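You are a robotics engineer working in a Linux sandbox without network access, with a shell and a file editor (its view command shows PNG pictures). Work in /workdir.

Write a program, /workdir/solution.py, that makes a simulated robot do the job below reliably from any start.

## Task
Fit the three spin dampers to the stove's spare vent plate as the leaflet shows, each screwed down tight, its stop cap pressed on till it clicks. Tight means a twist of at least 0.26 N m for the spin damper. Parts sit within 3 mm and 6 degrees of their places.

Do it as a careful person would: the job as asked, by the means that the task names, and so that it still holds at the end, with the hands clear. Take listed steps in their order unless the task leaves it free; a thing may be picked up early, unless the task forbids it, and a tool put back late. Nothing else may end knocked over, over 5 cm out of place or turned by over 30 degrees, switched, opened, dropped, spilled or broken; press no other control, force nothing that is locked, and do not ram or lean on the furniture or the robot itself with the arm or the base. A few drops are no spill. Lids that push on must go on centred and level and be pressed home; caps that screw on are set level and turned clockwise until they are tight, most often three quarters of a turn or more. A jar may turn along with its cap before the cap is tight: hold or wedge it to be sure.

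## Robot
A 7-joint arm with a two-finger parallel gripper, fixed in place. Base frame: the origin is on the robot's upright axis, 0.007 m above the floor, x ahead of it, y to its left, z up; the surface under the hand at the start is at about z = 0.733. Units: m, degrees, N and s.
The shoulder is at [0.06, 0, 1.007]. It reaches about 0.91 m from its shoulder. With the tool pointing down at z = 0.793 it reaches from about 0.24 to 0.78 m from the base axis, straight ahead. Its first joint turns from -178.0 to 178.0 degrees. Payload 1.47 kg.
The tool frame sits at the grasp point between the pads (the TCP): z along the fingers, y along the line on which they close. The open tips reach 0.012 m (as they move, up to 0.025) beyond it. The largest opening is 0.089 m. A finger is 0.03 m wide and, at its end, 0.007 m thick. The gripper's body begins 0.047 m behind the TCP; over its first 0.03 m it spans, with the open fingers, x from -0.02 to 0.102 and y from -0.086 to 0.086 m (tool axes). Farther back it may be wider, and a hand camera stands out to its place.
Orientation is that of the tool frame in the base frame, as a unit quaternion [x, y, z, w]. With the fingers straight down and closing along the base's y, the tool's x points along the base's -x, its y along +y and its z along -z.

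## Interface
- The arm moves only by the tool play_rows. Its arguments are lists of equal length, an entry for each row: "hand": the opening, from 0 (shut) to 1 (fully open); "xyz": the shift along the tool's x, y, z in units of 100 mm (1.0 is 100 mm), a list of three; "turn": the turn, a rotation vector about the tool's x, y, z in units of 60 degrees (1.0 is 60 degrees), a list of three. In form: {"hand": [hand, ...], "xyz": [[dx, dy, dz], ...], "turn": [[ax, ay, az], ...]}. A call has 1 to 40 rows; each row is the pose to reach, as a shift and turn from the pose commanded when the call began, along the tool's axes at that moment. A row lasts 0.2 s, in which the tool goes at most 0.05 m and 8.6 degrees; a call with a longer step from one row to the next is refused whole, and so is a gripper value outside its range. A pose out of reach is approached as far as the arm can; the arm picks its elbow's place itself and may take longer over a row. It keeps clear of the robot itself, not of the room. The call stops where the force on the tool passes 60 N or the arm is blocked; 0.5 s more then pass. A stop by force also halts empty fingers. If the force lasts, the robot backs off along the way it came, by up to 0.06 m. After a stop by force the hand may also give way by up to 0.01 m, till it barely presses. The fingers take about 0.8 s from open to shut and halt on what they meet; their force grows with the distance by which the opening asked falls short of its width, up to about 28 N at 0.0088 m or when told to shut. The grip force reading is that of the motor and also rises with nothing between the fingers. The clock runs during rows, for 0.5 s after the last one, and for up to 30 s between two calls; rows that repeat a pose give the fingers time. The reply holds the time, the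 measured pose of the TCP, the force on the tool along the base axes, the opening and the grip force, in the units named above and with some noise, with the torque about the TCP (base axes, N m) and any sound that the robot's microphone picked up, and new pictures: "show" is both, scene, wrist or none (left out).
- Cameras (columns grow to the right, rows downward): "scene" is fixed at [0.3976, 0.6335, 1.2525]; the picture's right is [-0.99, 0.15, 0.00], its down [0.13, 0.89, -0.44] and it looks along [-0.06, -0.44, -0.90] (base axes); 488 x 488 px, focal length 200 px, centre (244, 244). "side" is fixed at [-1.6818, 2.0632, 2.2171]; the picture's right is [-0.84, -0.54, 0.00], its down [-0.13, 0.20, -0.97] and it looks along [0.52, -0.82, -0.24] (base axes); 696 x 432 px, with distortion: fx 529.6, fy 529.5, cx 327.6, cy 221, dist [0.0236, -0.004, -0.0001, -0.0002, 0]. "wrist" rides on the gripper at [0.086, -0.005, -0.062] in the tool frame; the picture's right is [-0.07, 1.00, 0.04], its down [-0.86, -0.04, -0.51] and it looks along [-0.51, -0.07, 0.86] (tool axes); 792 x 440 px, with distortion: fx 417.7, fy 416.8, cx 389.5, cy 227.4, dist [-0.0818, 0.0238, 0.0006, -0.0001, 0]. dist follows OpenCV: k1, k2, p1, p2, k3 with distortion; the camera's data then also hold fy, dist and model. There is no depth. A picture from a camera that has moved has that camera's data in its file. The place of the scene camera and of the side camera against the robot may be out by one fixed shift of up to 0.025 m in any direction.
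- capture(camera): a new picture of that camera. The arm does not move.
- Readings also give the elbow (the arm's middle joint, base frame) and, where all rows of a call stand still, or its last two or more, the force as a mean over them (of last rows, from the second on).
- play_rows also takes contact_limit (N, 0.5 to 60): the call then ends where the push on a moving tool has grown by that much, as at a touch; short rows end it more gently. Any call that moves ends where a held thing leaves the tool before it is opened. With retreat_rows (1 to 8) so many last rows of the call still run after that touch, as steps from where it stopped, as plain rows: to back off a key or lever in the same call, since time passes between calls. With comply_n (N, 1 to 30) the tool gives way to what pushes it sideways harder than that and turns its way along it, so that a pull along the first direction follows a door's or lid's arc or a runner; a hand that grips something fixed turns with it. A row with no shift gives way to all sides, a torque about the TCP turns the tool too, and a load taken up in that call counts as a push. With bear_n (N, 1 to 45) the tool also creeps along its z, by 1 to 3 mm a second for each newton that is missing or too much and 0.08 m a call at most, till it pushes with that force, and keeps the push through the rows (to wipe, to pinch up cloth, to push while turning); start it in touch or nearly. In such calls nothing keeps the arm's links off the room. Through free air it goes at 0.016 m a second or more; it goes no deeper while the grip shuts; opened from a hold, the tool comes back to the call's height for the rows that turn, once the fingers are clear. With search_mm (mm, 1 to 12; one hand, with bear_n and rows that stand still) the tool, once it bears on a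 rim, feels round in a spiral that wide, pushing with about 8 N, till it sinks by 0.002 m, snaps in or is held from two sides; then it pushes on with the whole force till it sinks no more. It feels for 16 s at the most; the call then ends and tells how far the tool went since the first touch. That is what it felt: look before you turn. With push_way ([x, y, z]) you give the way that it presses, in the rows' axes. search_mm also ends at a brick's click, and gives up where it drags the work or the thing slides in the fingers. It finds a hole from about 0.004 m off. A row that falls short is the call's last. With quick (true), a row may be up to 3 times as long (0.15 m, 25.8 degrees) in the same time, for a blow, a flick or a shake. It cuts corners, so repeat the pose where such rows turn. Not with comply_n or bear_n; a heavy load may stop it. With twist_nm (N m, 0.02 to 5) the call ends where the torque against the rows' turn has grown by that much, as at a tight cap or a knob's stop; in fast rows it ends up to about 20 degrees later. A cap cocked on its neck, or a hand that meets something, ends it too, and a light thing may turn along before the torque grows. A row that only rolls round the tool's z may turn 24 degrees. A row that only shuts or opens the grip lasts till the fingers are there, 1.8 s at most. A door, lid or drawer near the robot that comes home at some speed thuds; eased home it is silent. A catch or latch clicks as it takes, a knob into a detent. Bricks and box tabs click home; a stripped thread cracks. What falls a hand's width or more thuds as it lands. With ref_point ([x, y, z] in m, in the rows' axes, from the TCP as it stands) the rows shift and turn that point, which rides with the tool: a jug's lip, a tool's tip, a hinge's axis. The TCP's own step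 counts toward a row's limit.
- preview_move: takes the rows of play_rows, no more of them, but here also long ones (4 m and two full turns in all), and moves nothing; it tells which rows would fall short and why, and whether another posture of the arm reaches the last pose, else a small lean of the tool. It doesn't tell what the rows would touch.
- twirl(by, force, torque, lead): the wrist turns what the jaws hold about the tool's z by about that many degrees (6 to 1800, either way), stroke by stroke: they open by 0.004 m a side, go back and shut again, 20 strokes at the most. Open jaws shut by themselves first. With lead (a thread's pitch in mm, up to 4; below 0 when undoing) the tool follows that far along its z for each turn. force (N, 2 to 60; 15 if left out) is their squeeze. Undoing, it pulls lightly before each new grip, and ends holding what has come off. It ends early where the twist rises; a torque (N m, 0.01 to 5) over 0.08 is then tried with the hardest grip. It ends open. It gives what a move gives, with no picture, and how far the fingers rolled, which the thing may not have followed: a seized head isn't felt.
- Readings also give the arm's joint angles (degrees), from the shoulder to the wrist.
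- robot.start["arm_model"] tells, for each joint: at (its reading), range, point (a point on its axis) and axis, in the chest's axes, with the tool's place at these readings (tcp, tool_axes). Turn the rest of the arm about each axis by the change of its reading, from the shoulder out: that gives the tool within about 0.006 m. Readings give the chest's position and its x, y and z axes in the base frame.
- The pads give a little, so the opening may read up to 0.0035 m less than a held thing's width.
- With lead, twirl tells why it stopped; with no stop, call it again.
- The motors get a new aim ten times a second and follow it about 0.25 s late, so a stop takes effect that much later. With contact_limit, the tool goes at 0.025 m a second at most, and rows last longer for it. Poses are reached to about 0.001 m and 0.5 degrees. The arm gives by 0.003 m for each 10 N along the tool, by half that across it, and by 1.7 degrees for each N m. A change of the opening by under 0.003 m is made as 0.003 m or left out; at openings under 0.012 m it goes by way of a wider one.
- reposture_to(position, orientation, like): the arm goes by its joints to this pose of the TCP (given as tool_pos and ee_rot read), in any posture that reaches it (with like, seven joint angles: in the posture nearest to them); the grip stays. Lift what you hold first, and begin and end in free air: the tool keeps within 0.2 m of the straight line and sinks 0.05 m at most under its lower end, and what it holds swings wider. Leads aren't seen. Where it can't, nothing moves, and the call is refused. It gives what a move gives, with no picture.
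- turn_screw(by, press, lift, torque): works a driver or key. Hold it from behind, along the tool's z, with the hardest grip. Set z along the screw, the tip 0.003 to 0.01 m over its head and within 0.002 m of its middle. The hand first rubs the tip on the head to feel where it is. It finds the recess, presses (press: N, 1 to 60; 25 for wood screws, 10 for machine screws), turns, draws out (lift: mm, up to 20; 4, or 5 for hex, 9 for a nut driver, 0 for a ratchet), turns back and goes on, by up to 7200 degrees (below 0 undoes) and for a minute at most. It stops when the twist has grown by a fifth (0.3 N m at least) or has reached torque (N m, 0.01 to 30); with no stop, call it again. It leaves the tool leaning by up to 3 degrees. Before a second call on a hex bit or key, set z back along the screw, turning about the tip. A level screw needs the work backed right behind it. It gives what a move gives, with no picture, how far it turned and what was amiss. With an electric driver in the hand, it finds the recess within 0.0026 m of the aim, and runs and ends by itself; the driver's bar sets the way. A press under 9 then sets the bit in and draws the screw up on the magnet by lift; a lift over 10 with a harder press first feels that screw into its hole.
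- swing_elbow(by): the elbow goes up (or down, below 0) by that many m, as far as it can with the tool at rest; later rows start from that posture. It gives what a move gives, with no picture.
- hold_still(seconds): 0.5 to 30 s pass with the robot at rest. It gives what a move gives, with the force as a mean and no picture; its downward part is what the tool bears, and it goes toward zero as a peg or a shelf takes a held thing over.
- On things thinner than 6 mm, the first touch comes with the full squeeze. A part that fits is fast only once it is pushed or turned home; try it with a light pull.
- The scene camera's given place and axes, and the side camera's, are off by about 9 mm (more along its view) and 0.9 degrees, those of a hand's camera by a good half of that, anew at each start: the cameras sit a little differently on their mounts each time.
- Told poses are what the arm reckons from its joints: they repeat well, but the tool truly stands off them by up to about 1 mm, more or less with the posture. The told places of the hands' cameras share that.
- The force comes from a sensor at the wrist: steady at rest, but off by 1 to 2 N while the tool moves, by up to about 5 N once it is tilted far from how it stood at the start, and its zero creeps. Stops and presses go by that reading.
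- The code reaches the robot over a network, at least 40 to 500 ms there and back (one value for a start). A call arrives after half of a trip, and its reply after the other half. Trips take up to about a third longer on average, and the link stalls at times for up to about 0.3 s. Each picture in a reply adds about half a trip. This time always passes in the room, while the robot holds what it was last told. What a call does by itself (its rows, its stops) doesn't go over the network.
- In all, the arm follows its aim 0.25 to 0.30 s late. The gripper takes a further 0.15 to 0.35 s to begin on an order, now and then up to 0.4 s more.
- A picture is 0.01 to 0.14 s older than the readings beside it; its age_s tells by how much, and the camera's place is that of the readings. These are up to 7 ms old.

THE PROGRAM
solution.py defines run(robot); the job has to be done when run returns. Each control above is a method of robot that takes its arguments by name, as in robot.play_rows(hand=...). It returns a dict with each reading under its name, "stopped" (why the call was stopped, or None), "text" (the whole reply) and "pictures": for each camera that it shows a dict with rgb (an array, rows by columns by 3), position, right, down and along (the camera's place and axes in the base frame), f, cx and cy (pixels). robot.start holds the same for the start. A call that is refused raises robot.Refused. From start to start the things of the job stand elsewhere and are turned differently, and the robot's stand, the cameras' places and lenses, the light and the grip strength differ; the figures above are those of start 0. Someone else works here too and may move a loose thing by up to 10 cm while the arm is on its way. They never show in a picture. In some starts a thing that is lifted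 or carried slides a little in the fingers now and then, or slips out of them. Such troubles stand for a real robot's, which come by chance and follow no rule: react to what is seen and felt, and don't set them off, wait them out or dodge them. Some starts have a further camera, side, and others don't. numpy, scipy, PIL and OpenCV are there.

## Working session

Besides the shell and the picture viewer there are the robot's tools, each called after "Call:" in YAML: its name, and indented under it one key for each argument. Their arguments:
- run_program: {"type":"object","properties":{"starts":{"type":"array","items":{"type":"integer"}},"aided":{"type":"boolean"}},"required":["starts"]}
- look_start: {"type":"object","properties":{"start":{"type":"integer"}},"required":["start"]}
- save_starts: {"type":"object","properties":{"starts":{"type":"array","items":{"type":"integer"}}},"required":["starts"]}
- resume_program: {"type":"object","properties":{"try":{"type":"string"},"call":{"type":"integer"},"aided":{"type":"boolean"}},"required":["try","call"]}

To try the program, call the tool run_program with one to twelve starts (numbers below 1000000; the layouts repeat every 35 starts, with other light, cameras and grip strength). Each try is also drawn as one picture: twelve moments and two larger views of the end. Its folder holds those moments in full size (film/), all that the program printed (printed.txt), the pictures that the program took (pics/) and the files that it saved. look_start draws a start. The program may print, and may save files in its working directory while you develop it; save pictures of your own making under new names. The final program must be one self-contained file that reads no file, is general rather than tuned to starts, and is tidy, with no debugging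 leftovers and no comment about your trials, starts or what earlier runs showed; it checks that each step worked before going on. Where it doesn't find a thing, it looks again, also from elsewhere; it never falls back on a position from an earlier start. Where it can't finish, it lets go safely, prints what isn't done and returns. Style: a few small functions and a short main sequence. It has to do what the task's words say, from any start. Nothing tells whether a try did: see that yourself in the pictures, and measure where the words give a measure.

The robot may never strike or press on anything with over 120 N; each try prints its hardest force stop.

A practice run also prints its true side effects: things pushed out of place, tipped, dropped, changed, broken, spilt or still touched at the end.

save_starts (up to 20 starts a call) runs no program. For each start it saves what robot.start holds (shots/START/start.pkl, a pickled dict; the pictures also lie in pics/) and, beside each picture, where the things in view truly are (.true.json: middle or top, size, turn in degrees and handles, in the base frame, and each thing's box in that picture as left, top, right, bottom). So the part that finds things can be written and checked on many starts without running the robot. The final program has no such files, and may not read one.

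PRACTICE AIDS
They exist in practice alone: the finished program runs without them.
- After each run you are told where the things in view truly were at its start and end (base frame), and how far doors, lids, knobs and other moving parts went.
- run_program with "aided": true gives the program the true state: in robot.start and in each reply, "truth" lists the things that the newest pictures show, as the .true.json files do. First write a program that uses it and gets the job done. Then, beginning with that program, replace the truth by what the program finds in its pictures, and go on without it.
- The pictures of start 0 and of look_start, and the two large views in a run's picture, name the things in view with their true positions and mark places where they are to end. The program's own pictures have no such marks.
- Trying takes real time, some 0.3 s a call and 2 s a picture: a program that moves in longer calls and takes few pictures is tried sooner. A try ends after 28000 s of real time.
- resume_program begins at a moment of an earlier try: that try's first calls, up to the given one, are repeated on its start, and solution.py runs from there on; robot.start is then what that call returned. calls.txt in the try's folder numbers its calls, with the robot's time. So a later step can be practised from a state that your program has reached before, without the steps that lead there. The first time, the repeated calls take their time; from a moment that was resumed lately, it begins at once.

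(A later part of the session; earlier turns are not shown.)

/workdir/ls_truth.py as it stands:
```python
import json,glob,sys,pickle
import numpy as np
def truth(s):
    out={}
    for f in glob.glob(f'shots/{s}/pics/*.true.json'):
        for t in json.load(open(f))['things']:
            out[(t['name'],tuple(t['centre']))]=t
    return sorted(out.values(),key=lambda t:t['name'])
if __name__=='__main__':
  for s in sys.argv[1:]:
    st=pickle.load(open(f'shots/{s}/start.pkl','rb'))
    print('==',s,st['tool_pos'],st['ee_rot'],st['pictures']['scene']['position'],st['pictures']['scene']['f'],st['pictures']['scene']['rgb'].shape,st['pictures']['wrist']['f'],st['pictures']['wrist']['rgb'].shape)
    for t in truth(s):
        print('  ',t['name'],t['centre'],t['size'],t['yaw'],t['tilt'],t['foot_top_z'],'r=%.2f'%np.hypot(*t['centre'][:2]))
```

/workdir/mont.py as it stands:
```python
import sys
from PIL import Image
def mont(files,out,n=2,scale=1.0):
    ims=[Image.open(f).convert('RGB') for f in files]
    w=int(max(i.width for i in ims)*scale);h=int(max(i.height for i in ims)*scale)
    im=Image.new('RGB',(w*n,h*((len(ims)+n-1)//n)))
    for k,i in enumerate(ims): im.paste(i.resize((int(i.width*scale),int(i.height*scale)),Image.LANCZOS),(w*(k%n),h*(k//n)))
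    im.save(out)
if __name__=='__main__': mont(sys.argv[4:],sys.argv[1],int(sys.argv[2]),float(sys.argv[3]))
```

View /workdir/pics/a.png

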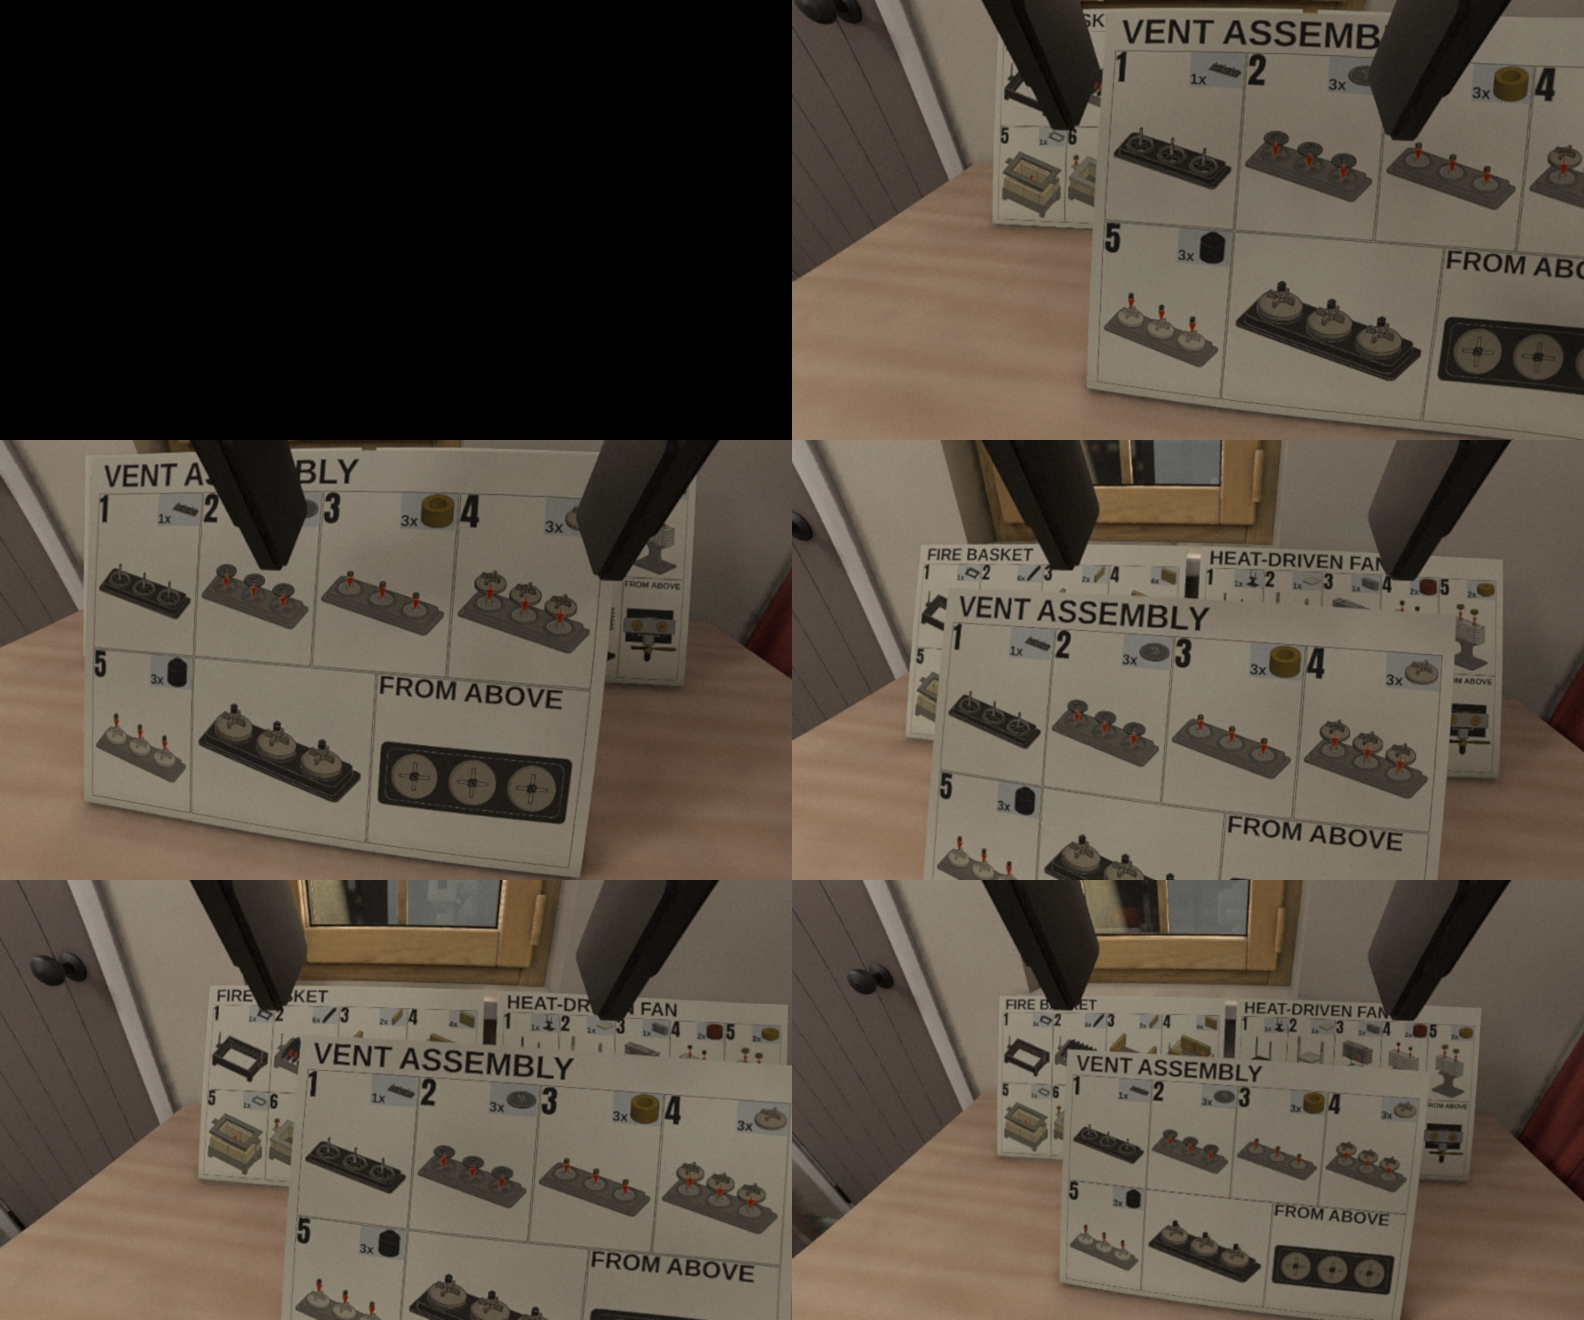

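View /workdir/pics/b.png

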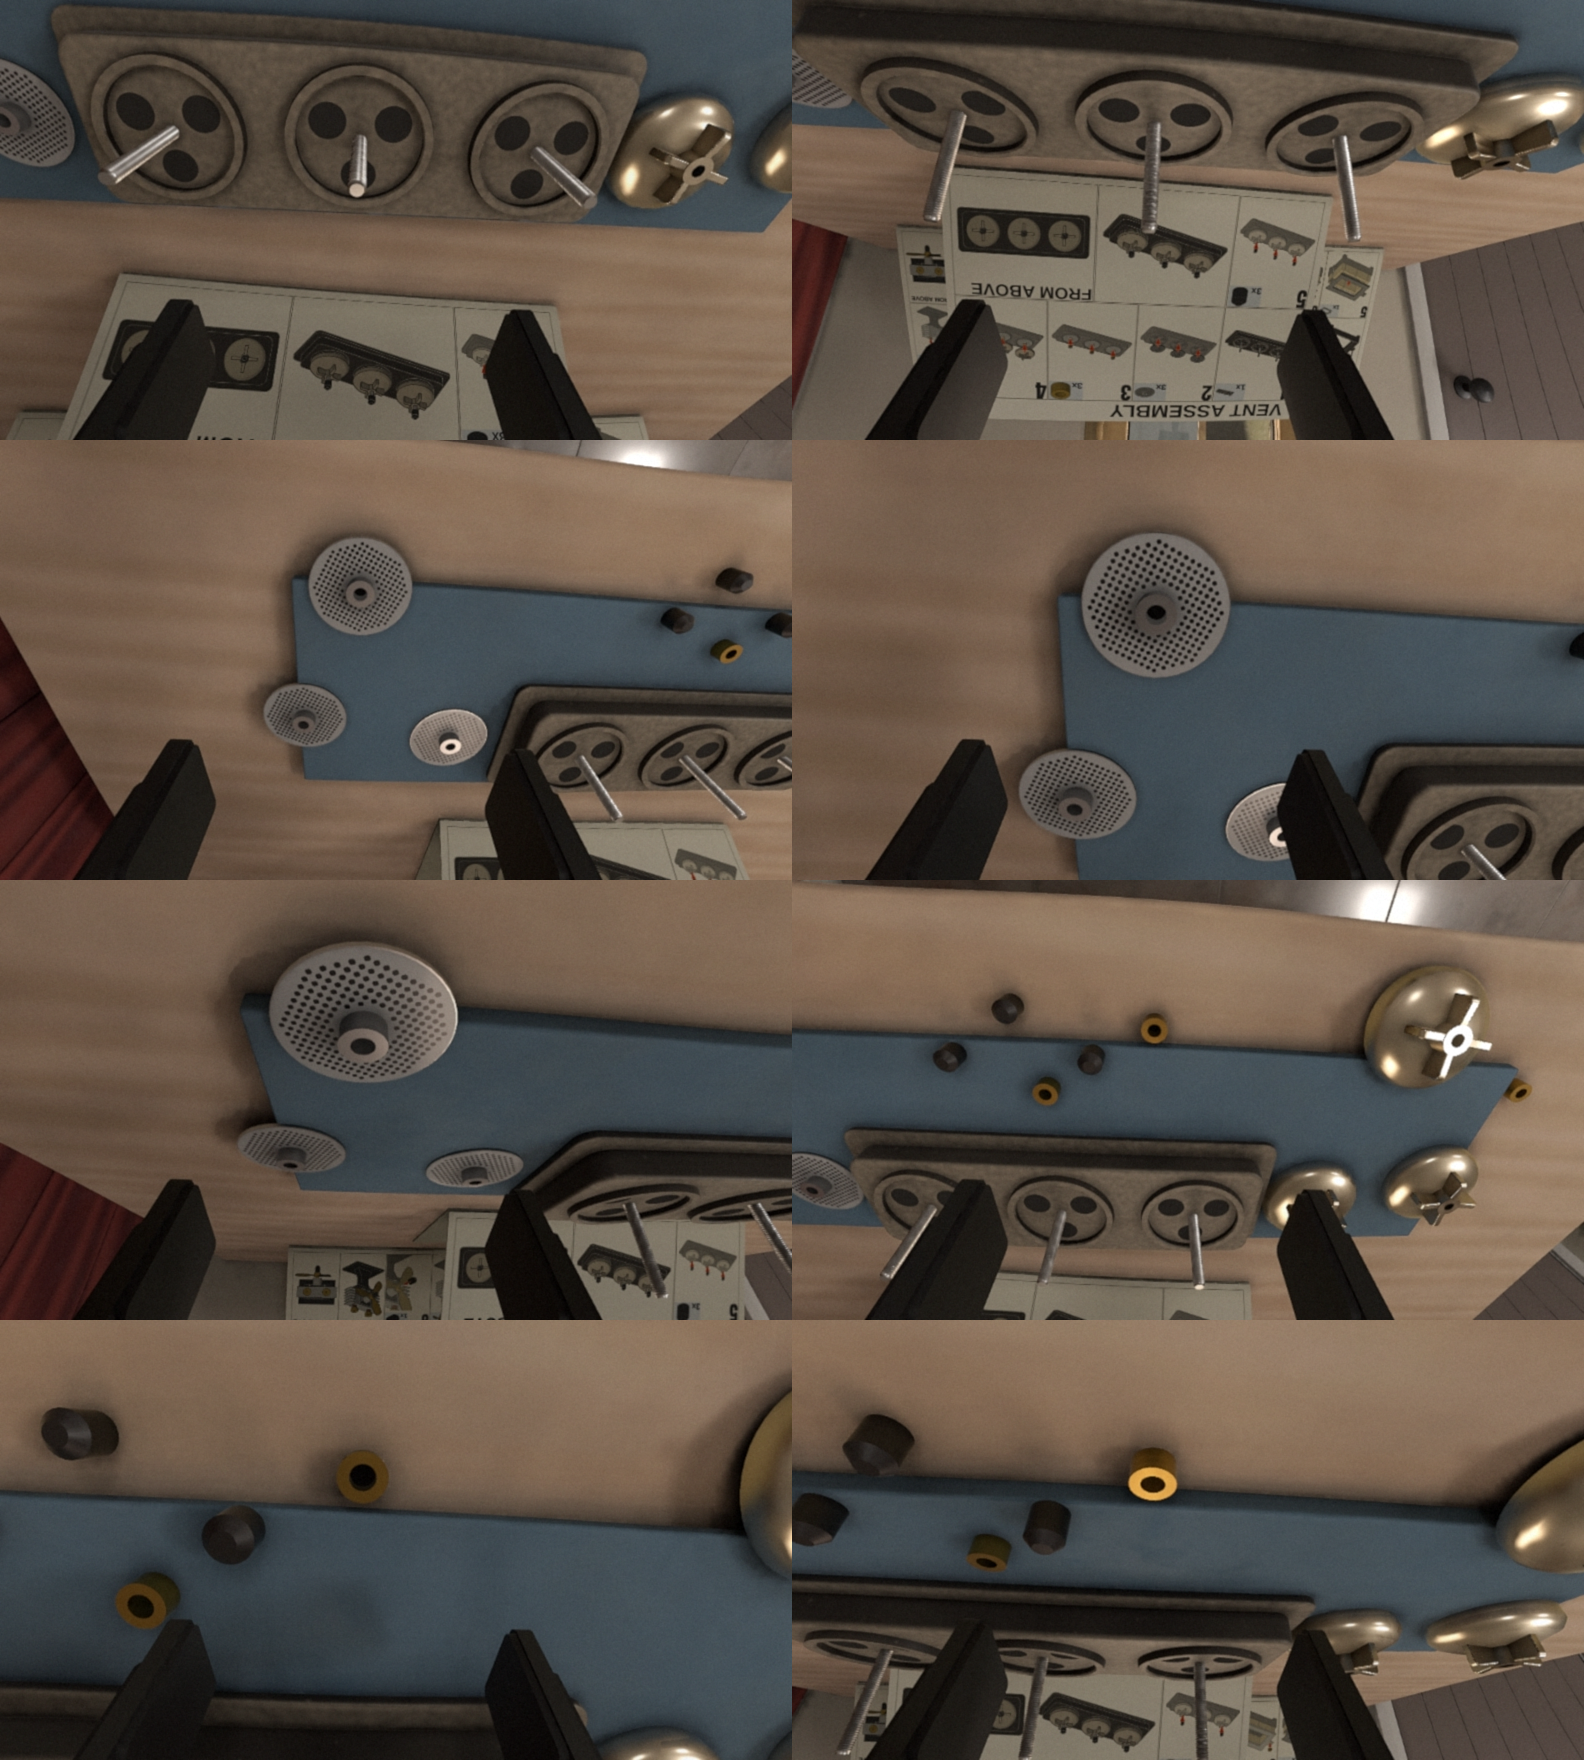

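View /workdir/pics/c.png

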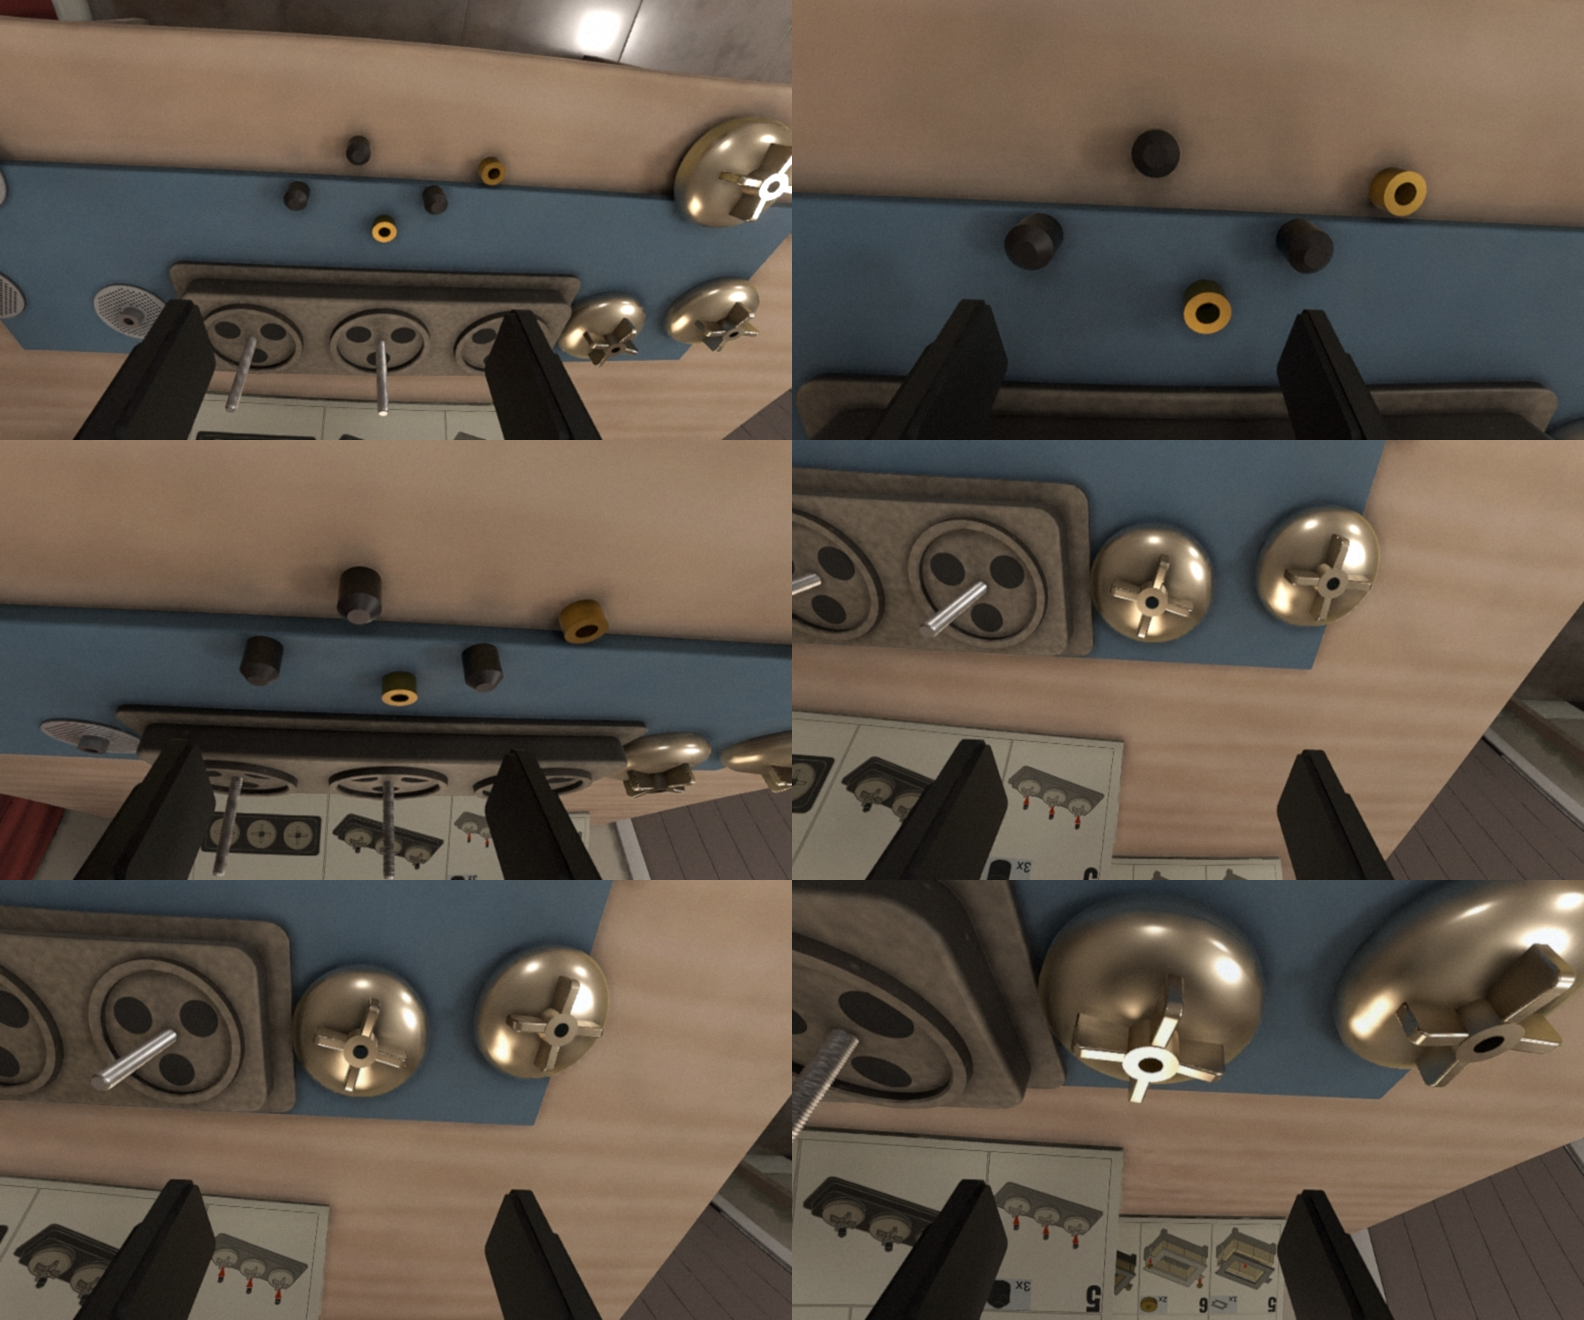

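```bash
cd /workdir
cat > base.py <<'E'
import numpy as np, cv2, pickle
from scipy.spatial.transform import Rotation as Rot
SH=np.array([0.06,0,1.007])
def rot(axis, deg):
    return Rot.from_euler(axis, deg, degrees=True).as_matrix()
def bearing(p): return np.degrees(np.arctan2(p[1]-SH[1],p[0]-SH[0]))
def attitude(p, roll=0.0, lean=0.0):
    return rot('z',bearing(p))@rot('y',-lean)@rot('x',180)@rot('z',roll)

class Arm:
    def __init__(s, robot):
        s.r = robot; s.hand = 1.0; s.log=[]; s.truth={}
        s.take(robot.start)
    def take(s, rep):
        s.last = rep
        s.p = np.array(rep['tool_pos'], float); s.R = Rot.from_quat(rep['ee_rot']).as_matrix()
        if 'out of reach' in rep['text']: print([l for l in rep['text'].split('\n') if 'reach' in l or 'joint a' in l])
        return rep
    def rows(s, p, R, step=0.04, ang=8.0, hold=0):
        d = s.R.T @ (np.asarray(p) - s.p)
        roll=lambda p,R:(bearing(p)-np.degrees(np.arctan2(R[1,0]+R[0,1],R[0,0]-R[1,1]))+180)%360-180
        tw=roll(p,R)-roll(s.p,s.R)-(bearing(p)-bearing(s.p))
        w = Rot.from_matrix(s.R.T @ R @ rot('z',-tw)).as_rotvec(degrees=True)
        n = int(max(1, np.ceil(np.linalg.norm(d) / step), np.ceil(np.linalg.norm(w+[0,0,tw]) / ang)))
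        t = [(i + 1) / n for i in range(n)] + [1.0] * hold
        return dict(hand=[s.hand] * len(t), xyz=[list(d * k * 10) for k in t], turn=[list((Rot.from_rotvec(w*k,degrees=True)*Rot.from_euler('z',tw*k,degrees=True)).as_rotvec(degrees=True) / 60) for k in t])
    def go(s, p, R=None, step=0.04, ang=8.0, hand=None, hold=0, **kw):
        if hand is not None: s.hand = hand
        return s.take(s.r.play_rows(**s.rows(p, s.R if R is None else R, step, ang, hold), **kw))
    def snap(s,p,R,tag,**kw):
        rep=s.go(p,R,hold=3,show='wrist',**kw)
        pic=dict(rep['pictures']['wrist']); pic['rgb']=cv2.imencode('.png',pic['rgb'])[1]
        s.log.append(dict(tag=tag,pic=pic,aim=(p,R),**{k:v for k,v in rep.items() if k!='pictures'}))
        for t in rep.get('truth',[]):
            if not any(k[0]==t['name'] and np.linalg.norm(np.subtract(k[1],t['centre']))<0.01 for k in s.truth): s.truth[(t['name'],tuple(t['centre']))]=t
        return rep
    def things(s,n): return [t for t in s.truth.values() if t['name']==n]
E
cat base.py > solution.py; cat >> solution.py <<'E'
CAM=np.array([0.086,0,-0.062])
def run(robot):
    a = Arm(robot)
    T = robot.start['truth']
    pl = [t for t in T if t['name']=='vent plate'][0]
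    c = np.array(pl['centre']); z=pl['foot_top_z'][0]; c[2]=z
    u=rot('z',pl['yaw']+90)[:,0]; v=rot('z',pl['yaw']+90)[:,1]; Z=np.array([0,0,1.])
    def eye(e,roll,lean,tag,**kw):
        R=attitude(e,roll,lean); a.snap(e-R@CAM,R,tag,**kw)
    a.go(a.p*[1,1,0]+[0,0,1.12])
    a.go(a.p,attitude(a.p,0,20))
    eye(c-u*0.08+Z*0.45,0,22,'high')
    for k in (-1,1,0):
        eye(c-u*0.06+v*0.27*k+Z*0.33,0,20,'survey')
    p=c-u*0.03+Z*0.17
    for roll in (-120,0,120):
        a.snap(p,attitude(p,roll),'plate')
    p=c-u*0.08+Z*0.15
    a.snap(p,attitude(p,90,25),'plate')
    a.snap(p,attitude(p,0,35),'plate')
    a.snap(p,attitude(p,-90,25),'plate')
    for k in (-1,1):
        p=c+v*0.1*k+Z*0.15
        a.snap(p,attitude(p,0),'stud')
    things=[t for n in ('spark screen','brass collar','stop cap','spin damper') for t in a.things(n)]
    things.sort(key=lambda t:-bearing(t['centre']))
    for t in things:
        q=np.array(t['centre']); q[2]=z
        ax=rot('z',bearing(q))
        for du,dv,lean in ((0.03,0.08,15),(-0.08,0,35),(0.03,-0.08,15)):
            e=q+ax@[du,dv,0.19]
            far=np.hypot(*(e-SH)[:2])
            eye(e,0,max(lean,15+(far-0.78)*400),(t['name'],t['centre']))
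    e=c-u*0.15+Z*0.3
    for h in (1,0.5,0.2,0):
        eye(e,0,30,'fingers',hand=h)
    pickle.dump(dict(log=a.log,truth=list(a.truth.values())),open('data.pkl','wb'))
E
```

```text
(no output)
```

Call:
run_program:
  starts: [2,8,9]
  aided: true

```text
start 2: the program ran to its end; ended at 129 s after 54 calls; force stops 0; side effects: none; picture: runs/004_start2/film.png
truly, at the start (base frame, m): vent plate middle [0.516, 0.44, 0.796], turned -48.0 degrees; spark screen middle [0.626, 0.107, 0.756], turned 106.0 degrees; spark screen middle [0.673, 0.269, 0.756], turned -110.0 degrees; brass collar middle [0.35, 0.39, 0.744], turned -10.0 degrees; spark screen middle [0.746, 0.155, 0.756], turned 15.0 degrees; brass collar middle [0.438, 0.364, 0.755], turned 57.0 degrees; spin damper middle [0.207, 0.527, 0.763], turned 36.0 degrees; stop cap middle [0.394, 0.372, 0.759], turned -173.0 degrees; spin damper middle [0.366, 0.611, 0.767], turned 118.0 degrees; stop cap middle [0.462, 0.299, 0.759], turned 45.0 degrees; spin damper middle [0.271, 0.684, 0.767], turned 132.0 degrees; stop cap middle [0.409, 0.309, 0.747], turned 62.0 degrees; damper parts board middle [0.488, 0.415, 0.744], turned -48.0 degrees; damper leaflet middle [0.714, 0.604, 0.871], turned -51.0 degrees
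truly, at the end (base frame, m): vent plate middle [0.516, 0.44, 0.796], turned -48.0 degrees; spark screen middle [0.626, 0.107, 0.756], turned 106.0 degrees; spark screen middle [0.673, 0.269, 0.756], turned -110.0 degrees; brass collar middle [0.35, 0.39, 0.744], turned -10.0 degrees; spark screen middle [0.746, 0.155, 0.756], turned 15.0 degrees; brass collar middle [0.438, 0.364, 0.755], turned 57.0 degrees; spin damper middle [0.207, 0.527, 0.763], turned 36.0 degrees; stop cap middle [0.394, 0.372, 0.759], turned -173.0 degrees; spin damper middle [0.366, 0.611, 0.767], turned 118.0 degrees; stop cap middle [0.462, 0.299, 0.759], turned 45.0 degrees; spin damper middle [0.271, 0.684, 0.767], turned 132.0 degrees; stop cap middle [0.409, 0.309, 0.747], turned 62.0 degrees; damper parts board middle [0.488, 0.415, 0.744], turned -48.0 degrees
truly, parts that move: brown mailer right front ear turns from 90 (shut) to 0 (open) degrees: -0 at the start, -0 to -0 on the way, -0 at the end; brown mailer front wall turns from 90 (shut) to 0 (open) degrees: 0 at the start, 0 to 0 on the way, 0 at the end; brown mailer right outer wall turns from 90 (shut) to 0 (open) degrees: -0 at the start, -0 to -0 on the way, -0 at the end; brown mailer right inner wall turns from 90 (shut) to 0 (open) degrees: 0 at the start, 0 to 0 on the way, 0 at the end

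start 8: the program crashed; ended at 7 s after 7 calls; force stops 0; side effects: none; picture: runs/004_start8/film.png
truly, at the start (base frame, m): vent plate middle [0.472, 0.477, 0.796], turned -49.0 degrees; spark screen middle [0.563, 0.121, 0.76], turned -173.0 degrees; spark screen middle [0.481, 0.204, 0.757], turned 180.0 degrees; spark screen middle [0.651, 0.182, 0.76], turned -165.0 degrees; brass collar middle [0.41, 0.325, 0.76], turned -150.0 degrees; spin damper middle [0.146, 0.641, 0.771], turned -140.0 degrees; spin damper middle [0.338, 0.65, 0.771], turned 115.0 degrees; stop cap middle [0.391, 0.346, 0.763], turned 158.0 degrees; spin damper middle [0.184, 0.763, 0.766], turned -34.0 degrees; stop cap middle [0.401, 0.249, 0.751], turned -54.0 degrees
truly, at the end (base frame, m): vent plate middle [0.472, 0.477, 0.796], turned -49.0 degrees; spark screen middle [0.563, 0.121, 0.76], turned -173.0 degrees; brass collar middle [0.227, 0.511, 0.751], turned -51.0 degrees; spark screen middle [0.481, 0.204, 0.757], turned 180.0 degrees; brass collar middle [0.355, 0.452, 0.76], turned -178.0 degrees; spark screen middle [0.651, 0.182, 0.76], turned -165.0 degrees; brass collar middle [0.41, 0.325, 0.76], turned -150.0 degrees; spin damper middle [0.146, 0.641, 0.771], turned -140.0 degrees; stop cap middle [0.323, 0.427, 0.763], turned -106.0 degrees; spin damper middle [0.338, 0.65, 0.771], turned 115.0 degrees; stop cap middle [0.391, 0.346, 0.763], turned 158.0 degrees; spin damper middle [0.184, 0.763, 0.766], turned -34.0 degrees; stop cap middle [0.401, 0.249, 0.751], turned -54.0 degrees
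['joint angles: [141.2, -89.7, -27.9, 94.0, -90.6, 149.0, -175.6]', 'out of reach, approached as far as the arm can: row 7 (row 7: joint 7 at its end (1 is at the shoulder); short by 0.0 m and 6.0 degrees)']
['joint angles: [142.1, -90.5, -27.1, 94.6, -91.5, 150.0, -175.2]', 'out of reach, approached as far as the arm can: row 1 (row 1: joint 7 at its end (1 is at the shoulder); short by 0.017 m and 8.0 degrees)']
['joint angles: [142.1, -90.5, -27.1, 94.5, -91.5, 150.0, -175.2]', 'out of reach, approached as far as the arm can: row 1 (row 1: joint 7 at its end (1 is at the shoulder); short by 0.013 m and 8.0 degrees)']
['joint angles: [142.3, -90.6, -27.2, 94.3, -91.1, 150.1, -175.3]', 'out of reach, approached as far as the arm can: row 1 (row 1: joint 7 at its end (1 is at the shoulder); short by 0.023 m and 7.0 degrees)']
['joint angles: [143.0, -91.5, -26.1, 94.9, -91.7, 150.7, -175.3]', 'out of reach, approached as far as the arm can: row 1 (row 1: joint 7 at its end (1 is at the shoulder); short by 0.018 m and 8.0 degrees)']
Traceback (most recent call last):
  File "solution.py", line 54, in run
    a.snap(p,attitude(p,roll),'plate')
    ~~~~~~^^^^^^^^^^^^^^^^^^^^^^^^^^^^
  File "solution.py", line 31, in snap
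    rep=s.go(p,R,hold=3,show='wrist',**kw)
  File "solution.py", line 29, in go
    return s.take(s.r.play_rows(**s.rows(p, s.R if R is None else R, step, ang, hold), **kw))
                  ~~~~~~~~~~~~~^^^^^^^^^^^^^^^^^^^^^^^^^^^^^^^^^^^^^^^^^^^^^^^^^^^^^^^^^^^^^
Refused: hand must be a list of 1 to 40 entries

start 9: the program ran to its end; ended at 135 s after 54 calls; force stops 0; side effects: none; picture: runs/004_start9/film.png
truly, at the start (base frame, m): vent plate middle [0.466, 0.448, 0.785], turned -50.0 degrees; spark screen middle [0.617, 0.145, 0.749], turned -88.0 degrees; brass collar middle [0.252, 0.421, 0.737], turned 112.0 degrees; spark screen middle [0.665, 0.304, 0.749], turned 69.0 degrees; brass collar middle [0.322, 0.42, 0.749], turned 99.0 degrees; spark screen middle [0.729, 0.18, 0.738], turned 170.0 degrees; brass collar middle [0.321, 0.449, 0.749], turned 43.0 degrees; spin damper middle [0.25, 0.536, 0.76], turned 149.0 degrees; stop cap middle [0.456, 0.316, 0.752], turned 84.0 degrees; spin damper middle [0.337, 0.634, 0.76], turned -63.0 degrees; stop cap middle [0.377, 0.307, 0.74], turned 161.0 degrees; spin damper middle [0.117, 0.667, 0.756], turned -171.0 degrees; stop cap middle [0.265, 0.477, 0.752], turned -74.0 degrees; damper parts board middle [0.434, 0.446, 0.738], turned -44.0 degrees
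truly, at the end (base frame, m): vent plate middle [0.466, 0.448, 0.785], turned -50.0 degrees; spark screen middle [0.617, 0.145, 0.749], turned -88.0 degrees; brass collar middle [0.252, 0.421, 0.737], turned 112.0 degrees; spark screen middle [0.665, 0.304, 0.749], turned 69.0 degrees; brass collar middle [0.322, 0.42, 0.749], turned 99.0 degrees; brass collar middle [0.321, 0.449, 0.749], turned 43.0 degrees; spin damper middle [0.25, 0.536, 0.76], turned 149.0 degrees; stop cap middle [0.456, 0.316, 0.752], turned 84.0 degrees; spin damper middle [0.337, 0.634, 0.76], turned -63.0 degrees; stop cap middle [0.377, 0.307, 0.74], turned 161.0 degrees; spin damper middle [0.117, 0.667, 0.756], turned -171.0 degrees; stop cap middle [0.265, 0.477, 0.752], turned -74.0 degrees; damper parts board middle [0.434, 0.446, 0.738], turned -44.0 degrees
truly, parts that move: brown mailer right outer wall turns from 90 (shut) to 0 (open) degrees: -0 at the start, -0 to -0 on the way, -0 at the end; brown mailer front wall turns from 90 (shut) to 0 (open) degrees: 0 at the start, 0 to 0 on the way, 0 at the end; brown mailer right inner wall turns from 90 (shut) to 0 (open) degrees: 0 at the start, 0 to 0 on the way, 0 at the end; brown mailer back wall turns from 90 (shut) to 0 (open) degrees: -0 at the start, -0 to -0 on the way, -0 at the end; brown mailer left inner wall turns from 90 (shut) to 0 (open) degrees: 0 at the start, 0 to 0 on the way, 0 at the end; brown mailer left outer wall turns from 90 (shut) to 0 (open) degrees: -0 at the start, -0 to -0 on the way, -0 at the end; brown mailer left lid wing turns from 90 (shut) to 0 (open) degrees: 0 at the start, 0 to 0 on the way, 0 at the end; brown mailer lid turns from 90 (shut) to 0 (open) degrees: -0 at the start,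 -0 to -0 on the way, -0 at the end
```

```bash
cd /workdir; ls runs runs/*9 | head -30; df -h . | tail -1
```

```text
runs:
003_start2
004_start2
004_start8
004_start9

runs/004_start9:
calls.txt
data.pkl
film
film.png
pics
printed.txt
solution.py
/dev/vda        252G  1.7G   80G   2% /
```

```bash
cd /workdir; python3 - <<'E'
import pickle,numpy as np
from scipy.spatial.transform import Rotation as Rot
np.set_printoptions(suppress=True,precision=2,linewidth=200)
for s in (8,6,17,18,26,35,11):
    st=pickle.load(open(f'shots/{s}/start.pkl','rb')); print(s,st['joint angles'],st['tool_pos'])
D=pickle.load(open('runs/004_start2/data.pkl','rb'))
for l in D['log'][:20]+D['log'][-4:]:
    R=Rot.from_quat(l['ee_rot']).as_matrix(); p=np.array(l['tool_pos']); c=l['pic']
    C=np.array([c['right'],c['down'],c['along']]).T
    print(str(l['tag'])[:10],l['joint angles'],(p-l['aim'][0])*1e3,Rot.from_matrix(l['aim'][1].T@R).as_rotvec(degrees=True),R.T@(c['position']-p)*1e3,Rot.from_matrix(R.T@C).as_euler('zyx',degrees=True),l['width'])
print(l.keys())
import glob
for s in range(0,35,3):
    st=pickle.load(open(f'shots/{s}/start.pkl','rb'));c=st['pictures']['wrist']
    R=Rot.from_quat(st['ee_rot']).as_matrix(); p=np.array(st['tool_pos']);C=np.array([c['right'],c['down'],c['along']]).T
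    print(R.T@(c['position']-p)*1e3,R.T@c['along'],c['f'],c['dist'][:2],c['cx'],c['cy'])
E
```

```text
8 [98.0, -51.1, -72.8, 112.3, -48.0, 88.6, -144.2] [0.5137, -0.0102, 0.9994]
6 [78.1, -53.9, -44.6, 124.6, -35.0, 97.9, -137.4] [0.3818, 0.0236, 1.0734]
17 [73.4, -58.2, -42.4, 124.0, -36.0, 103.1, -141.7] [0.367, -0.0193, 1.0864]
18 [-42.9, -14.3, 17.0, 110.0, 4.1, 83.8, 153.3] [0.4342, -0.1593, 1.096]
26 [-38.9, -17.3, 9.3, 115.4, 2.8, 81.7, 149.6] [0.4053, -0.182, 1.0823]
35 [85.6, -36.3, -69.0, 112.9, -33.9, 83.3, -154.4] [0.4978, -0.0185, 1.031]
11 [63.8, -52.4, -47.0, 126.6, -35.5, 94.0, -152.2] [0.3887, -0.0524, 1.0548]
high [37.0, -13.7, 6.2, 115.5, 2.4, 55.9, -2.0] [ 0.82 -0.63 -0.6 ] [ 0.16  0.34 -0.16] [ 88.35  -3.37 -64.01] [ 85.54 -32.2   -3.99] 0.0887
survey [23.7, 3.6, -5.3, 115.2, 0.4, 41.2, -0.3] [-0.78 -0.89  0.57] [-0.11 -0.06 -0.  ] [ 88.27  -3.77 -64.05] [ 85.5  -32.08  -4.  ] 0.0887
survey [48.3, 8.2, 21.6, 110.3, -4.4, 42.2, 3.1] [ 0.93  1.24 -0.63] [ 0.11 -0.08  0.17] [ 88.33  -3.46 -63.91] [ 85.5  -32.15  -4.  ] 0.0887
survey [34.3, -5.8, 9.7, 125.8, 1.3, 40.1, -1.1] [-0.37 -0.31  0.87] [-0.11 -0.05 -0.22] [ 88.5   -3.53 -63.63] [ 85.55 -32.18  -4.01] 0.0887
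plate [33.9, 28.5, 13.0, 86.9, -6.9, 65.1, -115.6] [ 0.49 -0.13  0.4 ] [-0.15 -0.21  0.29] [ 87.92  -3.6  -64.03] [ 85.46 -32.04  -4.16] 0.0887
plate [49.0, 28.4, -6.3, 86.6, 3.3, 65.2, -2.1] [ 0.09  0.87 -0.2 ] [ 0.    0.   -0.08] [ 88.35  -3.56 -63.9 ] [ 85.4  -32.1   -4.07] 0.0887
plate [64.2, 30.4, -26.2, 86.6, 14.5, 66.2, 111.0] [ 0.19 -0.53 -0.3 ] [-0.12 -0.34 -0.22] [ 88.26  -3.5  -63.73] [ 85.5  -32.07  -4.1 ] 0.0887
plate [68.1, 8.2, -23.4, 129.5, 7.6, 18.1, 84.7] [-0.35 -0.37  0.7 ] [-0.01  0.38  0.01] [ 87.78  -3.62 -63.27] [ 85.51 -32.19  -4.09] 0.0887
plate [50.0, 7.0, -5.2, 137.2, 3.5, 1.1, -2.4] [0.05 0.63 0.2 ] [-0.03 -0.2   0.21] [ 88.12  -3.58 -63.69] [ 85.54 -32.14  -4.06] 0.0887
plate [32.7, 7.8, 11.3, 129.8, -3.9, 17.4, -87.4] [ 0.05 -0.47 -0.3 ] [-0.17  0.14 -0.25] [ 88.24  -3.47 -63.58] [ 85.59 -32.15  -4.01] 0.0887
stud [41.0, 37.0, -8.6, 76.5, 5.3, 67.1, -2.7] [-0.11 -0.19 -0.7 ] [-0.18 -0.18  0.27] [ 88.14  -3.71 -63.89] [ 85.43 -32.15  -4.11] 0.0887
stud [55.3, 38.1, -3.6, 74.2, 2.4, 67.7, -1.5] [-0.39 -0.31  0.8 ] [-0.05  0.1  -0.19] [ 88.43  -3.76 -64.05] [ 85.41 -32.17  -4.01] 0.0887
('brass co [79.7, 26.9, 8.3, 104.6, -6.0, 33.7, 4.0] [-0.36  0.31  1.55] [0.25 0.19 0.24] [ 88.44  -3.63 -63.84] [ 85.49 -32.14  -4.01] 0.0887
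('brass co [81.2, 14.7, -3.3, 140.4, -12.7, -10.3, 10.5] [0.82 0.05 0.42] [ 0.03  0.01 -0.44] [ 88.11  -3.52 -63.69] [ 85.62 -32.08  -3.9 ] 0.0887
('brass co [64.6, 27.2, 10.3, 104.5, -8.1, 34.0, 5.6] [ 0.18 -0.65 -0.45] [-0.06 -0.06  0.21] [ 88.62  -3.7  -63.6 ] [ 85.45 -32.16  -4.03] 0.0887
('spin dam [65.7, 9.5, 16.4, 130.8, -6.1, 25.1, 4.5] [-0.03  0.23 -0.35] [-0.14  0.16  0.14] [ 88.31  -3.57 -63.83] [ 85.41 -32.11  -4.02] 0.0887
('spin dam [59.9, -0.9, 13.3, 162.5, -3.9, -16.4, 2.7] [-0.03  0.46  0.72] [ 0.25 -0.24 -0.18] [ 88.24  -3.75 -63.76] [ 85.52 -32.12  -3.98] 0.0887
('spin dam [1.7, 22.0, 65.1, 128.7, -38.1, 31.4, 27.2] [ 0.28 -0.63 -0.55] [-0.03  0.1   0.13] [ 88.32  -3.5  -63.79] [ 85.47 -32.14  -3.99] 0.0887
('spin dam [43.3, 49.9, 50.2, 84.2, -47.6, 51.4, 25.7] [-0.68  0.14  0.25] [-0.12 -0.05  0.09] [ 88.33  -3.54 -63.78] [ 85.46 -32.14  -3.99] 0.0887
('spin dam [32.0, 29.6, 36.0, 118.7, -79.0, 9.0, 62.2] [ 0.97 -0.32  0.02] [ 0.15 -0.08 -0.14] [ 88.22  -3.86 -63.9 ] [ 85.52 -32.18  -3.93] 0.0887
fingers [3.9, -27.3, 43.2, 150.2, 42.3, 24.7, -31.0] [ 0.13 -0.01  0.29] [ 0.14  0.25 -0.05] [ 88.28  -3.86 -63.7 ] [ 85.47 -32.2   -3.98] 0.0887
fingers [3.6, -27.4, 43.6, 150.2, 42.2, 24.7, -30.2] [ 0.33 -0.01  0.39] [-0.09  0.19  0.41] [ 88.13  -3.82 -63.83] [ 85.52 -32.14  -3.98] 0.0447
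fingers [3.2, -27.6, 43.7, 150.0, 41.3, 25.5, -30.1] [-0.57 -0.71  0.39] [-0.16 -0.42 -0.31] [ 88.33  -3.7  -63.84] [ 85.58 -32.13  -3.98] 0.0177
fingers [3.9, -27.1, 43.4, 150.2, 42.3, 24.5, -30.8] [-0.07  0.69 -1.01] [ 0.19  0.14 -0.04] [ 88.32  -3.64 -64.11] [ 85.53 -32.1   -4.  ] 0.0
dict_keys(['tag', 'pic', 'aim', 'stopped', 'text', 'time_s', 'tool_pos', 'ee_rot', 'wrist_force', 'mean force', 'ft_torque', 'width', 'gripper_force', 'joint angles', 'elbow', "joints allow a turn about the tool's z of", 'chest position', 'chest axes', 'truth'])
[ 85.96  -5.2  -62.29] [-0.51 -0.07  0.86] 417.7 [-0.08  0.02] 389.5 227.4
[ 88.    1.4 -63.8] [-0.52  0.01  0.85] 369.0 [-0.09  0.02] 391.9 229.5
[ 84.62   3.96 -59.  ] [-0.45  0.07  0.89] 373.9 [-0.09  0.01] 390.0 216.1
[ 90.72  -2.02 -58.01] [-0.49 -0.03  0.87] 382.9 [-0.15  0.04] 407.4 210.5
[ 86.7  -5.4 -62. ] [-0.57  0.    0.82] 363.2 [-0.1   0.04] 395.9 219.6
[ 87.7   -3.82 -59.59] [-0.55 -0.02  0.83] 354.0 [-0.11  0.04] 405.5 214.3
[ 92.13   2.02 -63.32] [-0.49 -0.06  0.87] 438.2 [-0.15  0.02] 410.4 223.9
[ 87.58   4.3  -60.98] [-0.53 -0.04  0.84] 409.3 [-0.09  0.02] 388.3 224.8
[ 90.11  -5.32 -62.8 ] [-0.45 -0.01  0.89] 381.4 [-0.09  0.03] 395.3 216.2
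[ 87.31  -2.43 -63.5 ] [-0.44 -0.04  0.9 ] 447.9 [-0.15  0.04] 415.2 209.6
[ 89.5   5.4 -64.5] [-0.53 -0.01  0.85] 388.7 [-0.08  0.03] 412.5 222.2
[ 91.9  -0.5 -62.7] [-0.53  0.06  0.85] 381.9 [-0.1   0.03] 413.5 220.5
```

```bash
cd /workdir; cat > dev.py <<'E'
import pickle,numpy as np,cv2
from scipy.spatial.transform import Rotation as Rot
np.set_printoptions(suppress=True,precision=2,linewidth=200)
def rot(axis, deg): return Rot.from_euler(axis, deg, degrees=True).as_matrix()
def load(path):
    D=pickle.load(open(path+'/data.pkl','rb'))
    for l in D['log']:
        l['pic']['rgb']=cv2.imdecode(l['pic']['rgb'],1)
    return D
class View:
    def __init__(s,l):
        c=l['pic']; s.c=c; s.rgb=c['rgb']; s.l=l
        s.told=(Rot.from_matrix(np.array([c['right'],c['down'],c['along']]).T).as_matrix(),np.array(c['position']))
        s.img=cv2.GaussianBlur(np.sqrt(s.rgb.astype(np.float32)+4),(0,0),0.7)
        s.set(np.zeros(6))
    def set(s,e):
        s.R=s.told[0]@Rot.from_rotvec(e[3:]).as_matrix(); s.p=s.told[1]+s.told[0]@e[:3]
    def proj(s,X):
        q=(X-s.p)@s.R; x=q[...,0]/q[...,2]; y=q[...,1]/q[...,2]; c=s.c
        k1,k2,p1,p2,k3=c['dist']; r=x*x+y*y; g=1+k1*r+k2*r*r
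        return np.stack([c['f']*(x*g+2*p1*x*y+p2*(r+2*x*x))+c['cx'],c['fy']*(y*g+p1*(r+2*y*y)+2*p2*x*y)+c['cy']],-1)
    def sample(s,uv,img=None,inter=cv2.INTER_LINEAR):
        return cv2.remap(s.img if img is None else img,uv.astype(np.float32),None,inter)
def save(n,im): cv2.imwrite('pics/'+n,np.ascontiguousarray(im[...,::-1]))
E
python3 - <<'E'
from dev import *
D=load('runs/004_start2'); V=[View(l) for l in D['log']]
pl=[t for t in D['truth'] if t['name']=='vent plate'][0]
R=rot('z',pl['yaw'])
rows=[]
for i in (5,8):
    gx,gy=np.meshgrid(np.arange(-.2,.2,.00033333),np.arange(.08,-.08,-.00033333))
    X=np.stack([gx,gy,0*gx],-1)@R.T+[*pl['centre'][:2],0.772]
    rows.append(V[i].sample(V[i].proj(X),V[i].rgb))
r=[]
for k,v in enumerate(V):
    t=v.l['tag']
    if isinstance(t,tuple): print(k,t) if k%3==0 else 0
for k in (19,20,28,34,40,41):
    v=V[k]; uv=v.proj(np.array(v.l['tag'][1])); h=100 if 'sp' in v.l['tag'][0] else 33.3
    gx,gy=np.meshgrid(np.linspace(-h,h,400),np.linspace(-h,h,400))
    r.append(v.sample(np.stack([gx,gy],-1)+uv,v.rgb,cv2.INTER_CUBIC))
rows+= [np.hstack(r[:3]),np.hstack(r[3:])]
save('a.png',np.vstack(rows))
E
```

```text
12 ('brass collar', [0.167, 0.648, 0.744])
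15 ('spin damper', [0.207, 0.527, 0.763])
18 ('spin damper', [0.271, 0.684, 0.767])
21 ('spin damper', [0.366, 0.611, 0.767])
24 ('brass collar', [0.35, 0.39, 0.744])
27 ('stop cap', [0.394, 0.372, 0.759])
30 ('brass collar', [0.438, 0.364, 0.755])
33 ('stop cap', [0.409, 0.309, 0.747])
36 ('stop cap', [0.462, 0.299, 0.759])
39 ('spark screen', [0.673, 0.269, 0.756])
42 ('spark screen', [0.746, 0.155, 0.756])
45 ('spark screen', [0.626, 0.107, 0.756])Traceback (most recent call last):
  File "<stdin>", line 19, in <module>
    return _nx.concatenate(arrs, 0, dtype=dtype, casting=casting)
           ~~~~~~~~~~~~~~~^^^^^^^^^^^^^^^^^^^^^^^^^^^^^^^^^^^^^^^
ValueError: all the input array dimensions except for the concatenation axis must match exactly, but along dimension 1, the array at index 0 has size 1201 and the array at index 2 has size 1200
```

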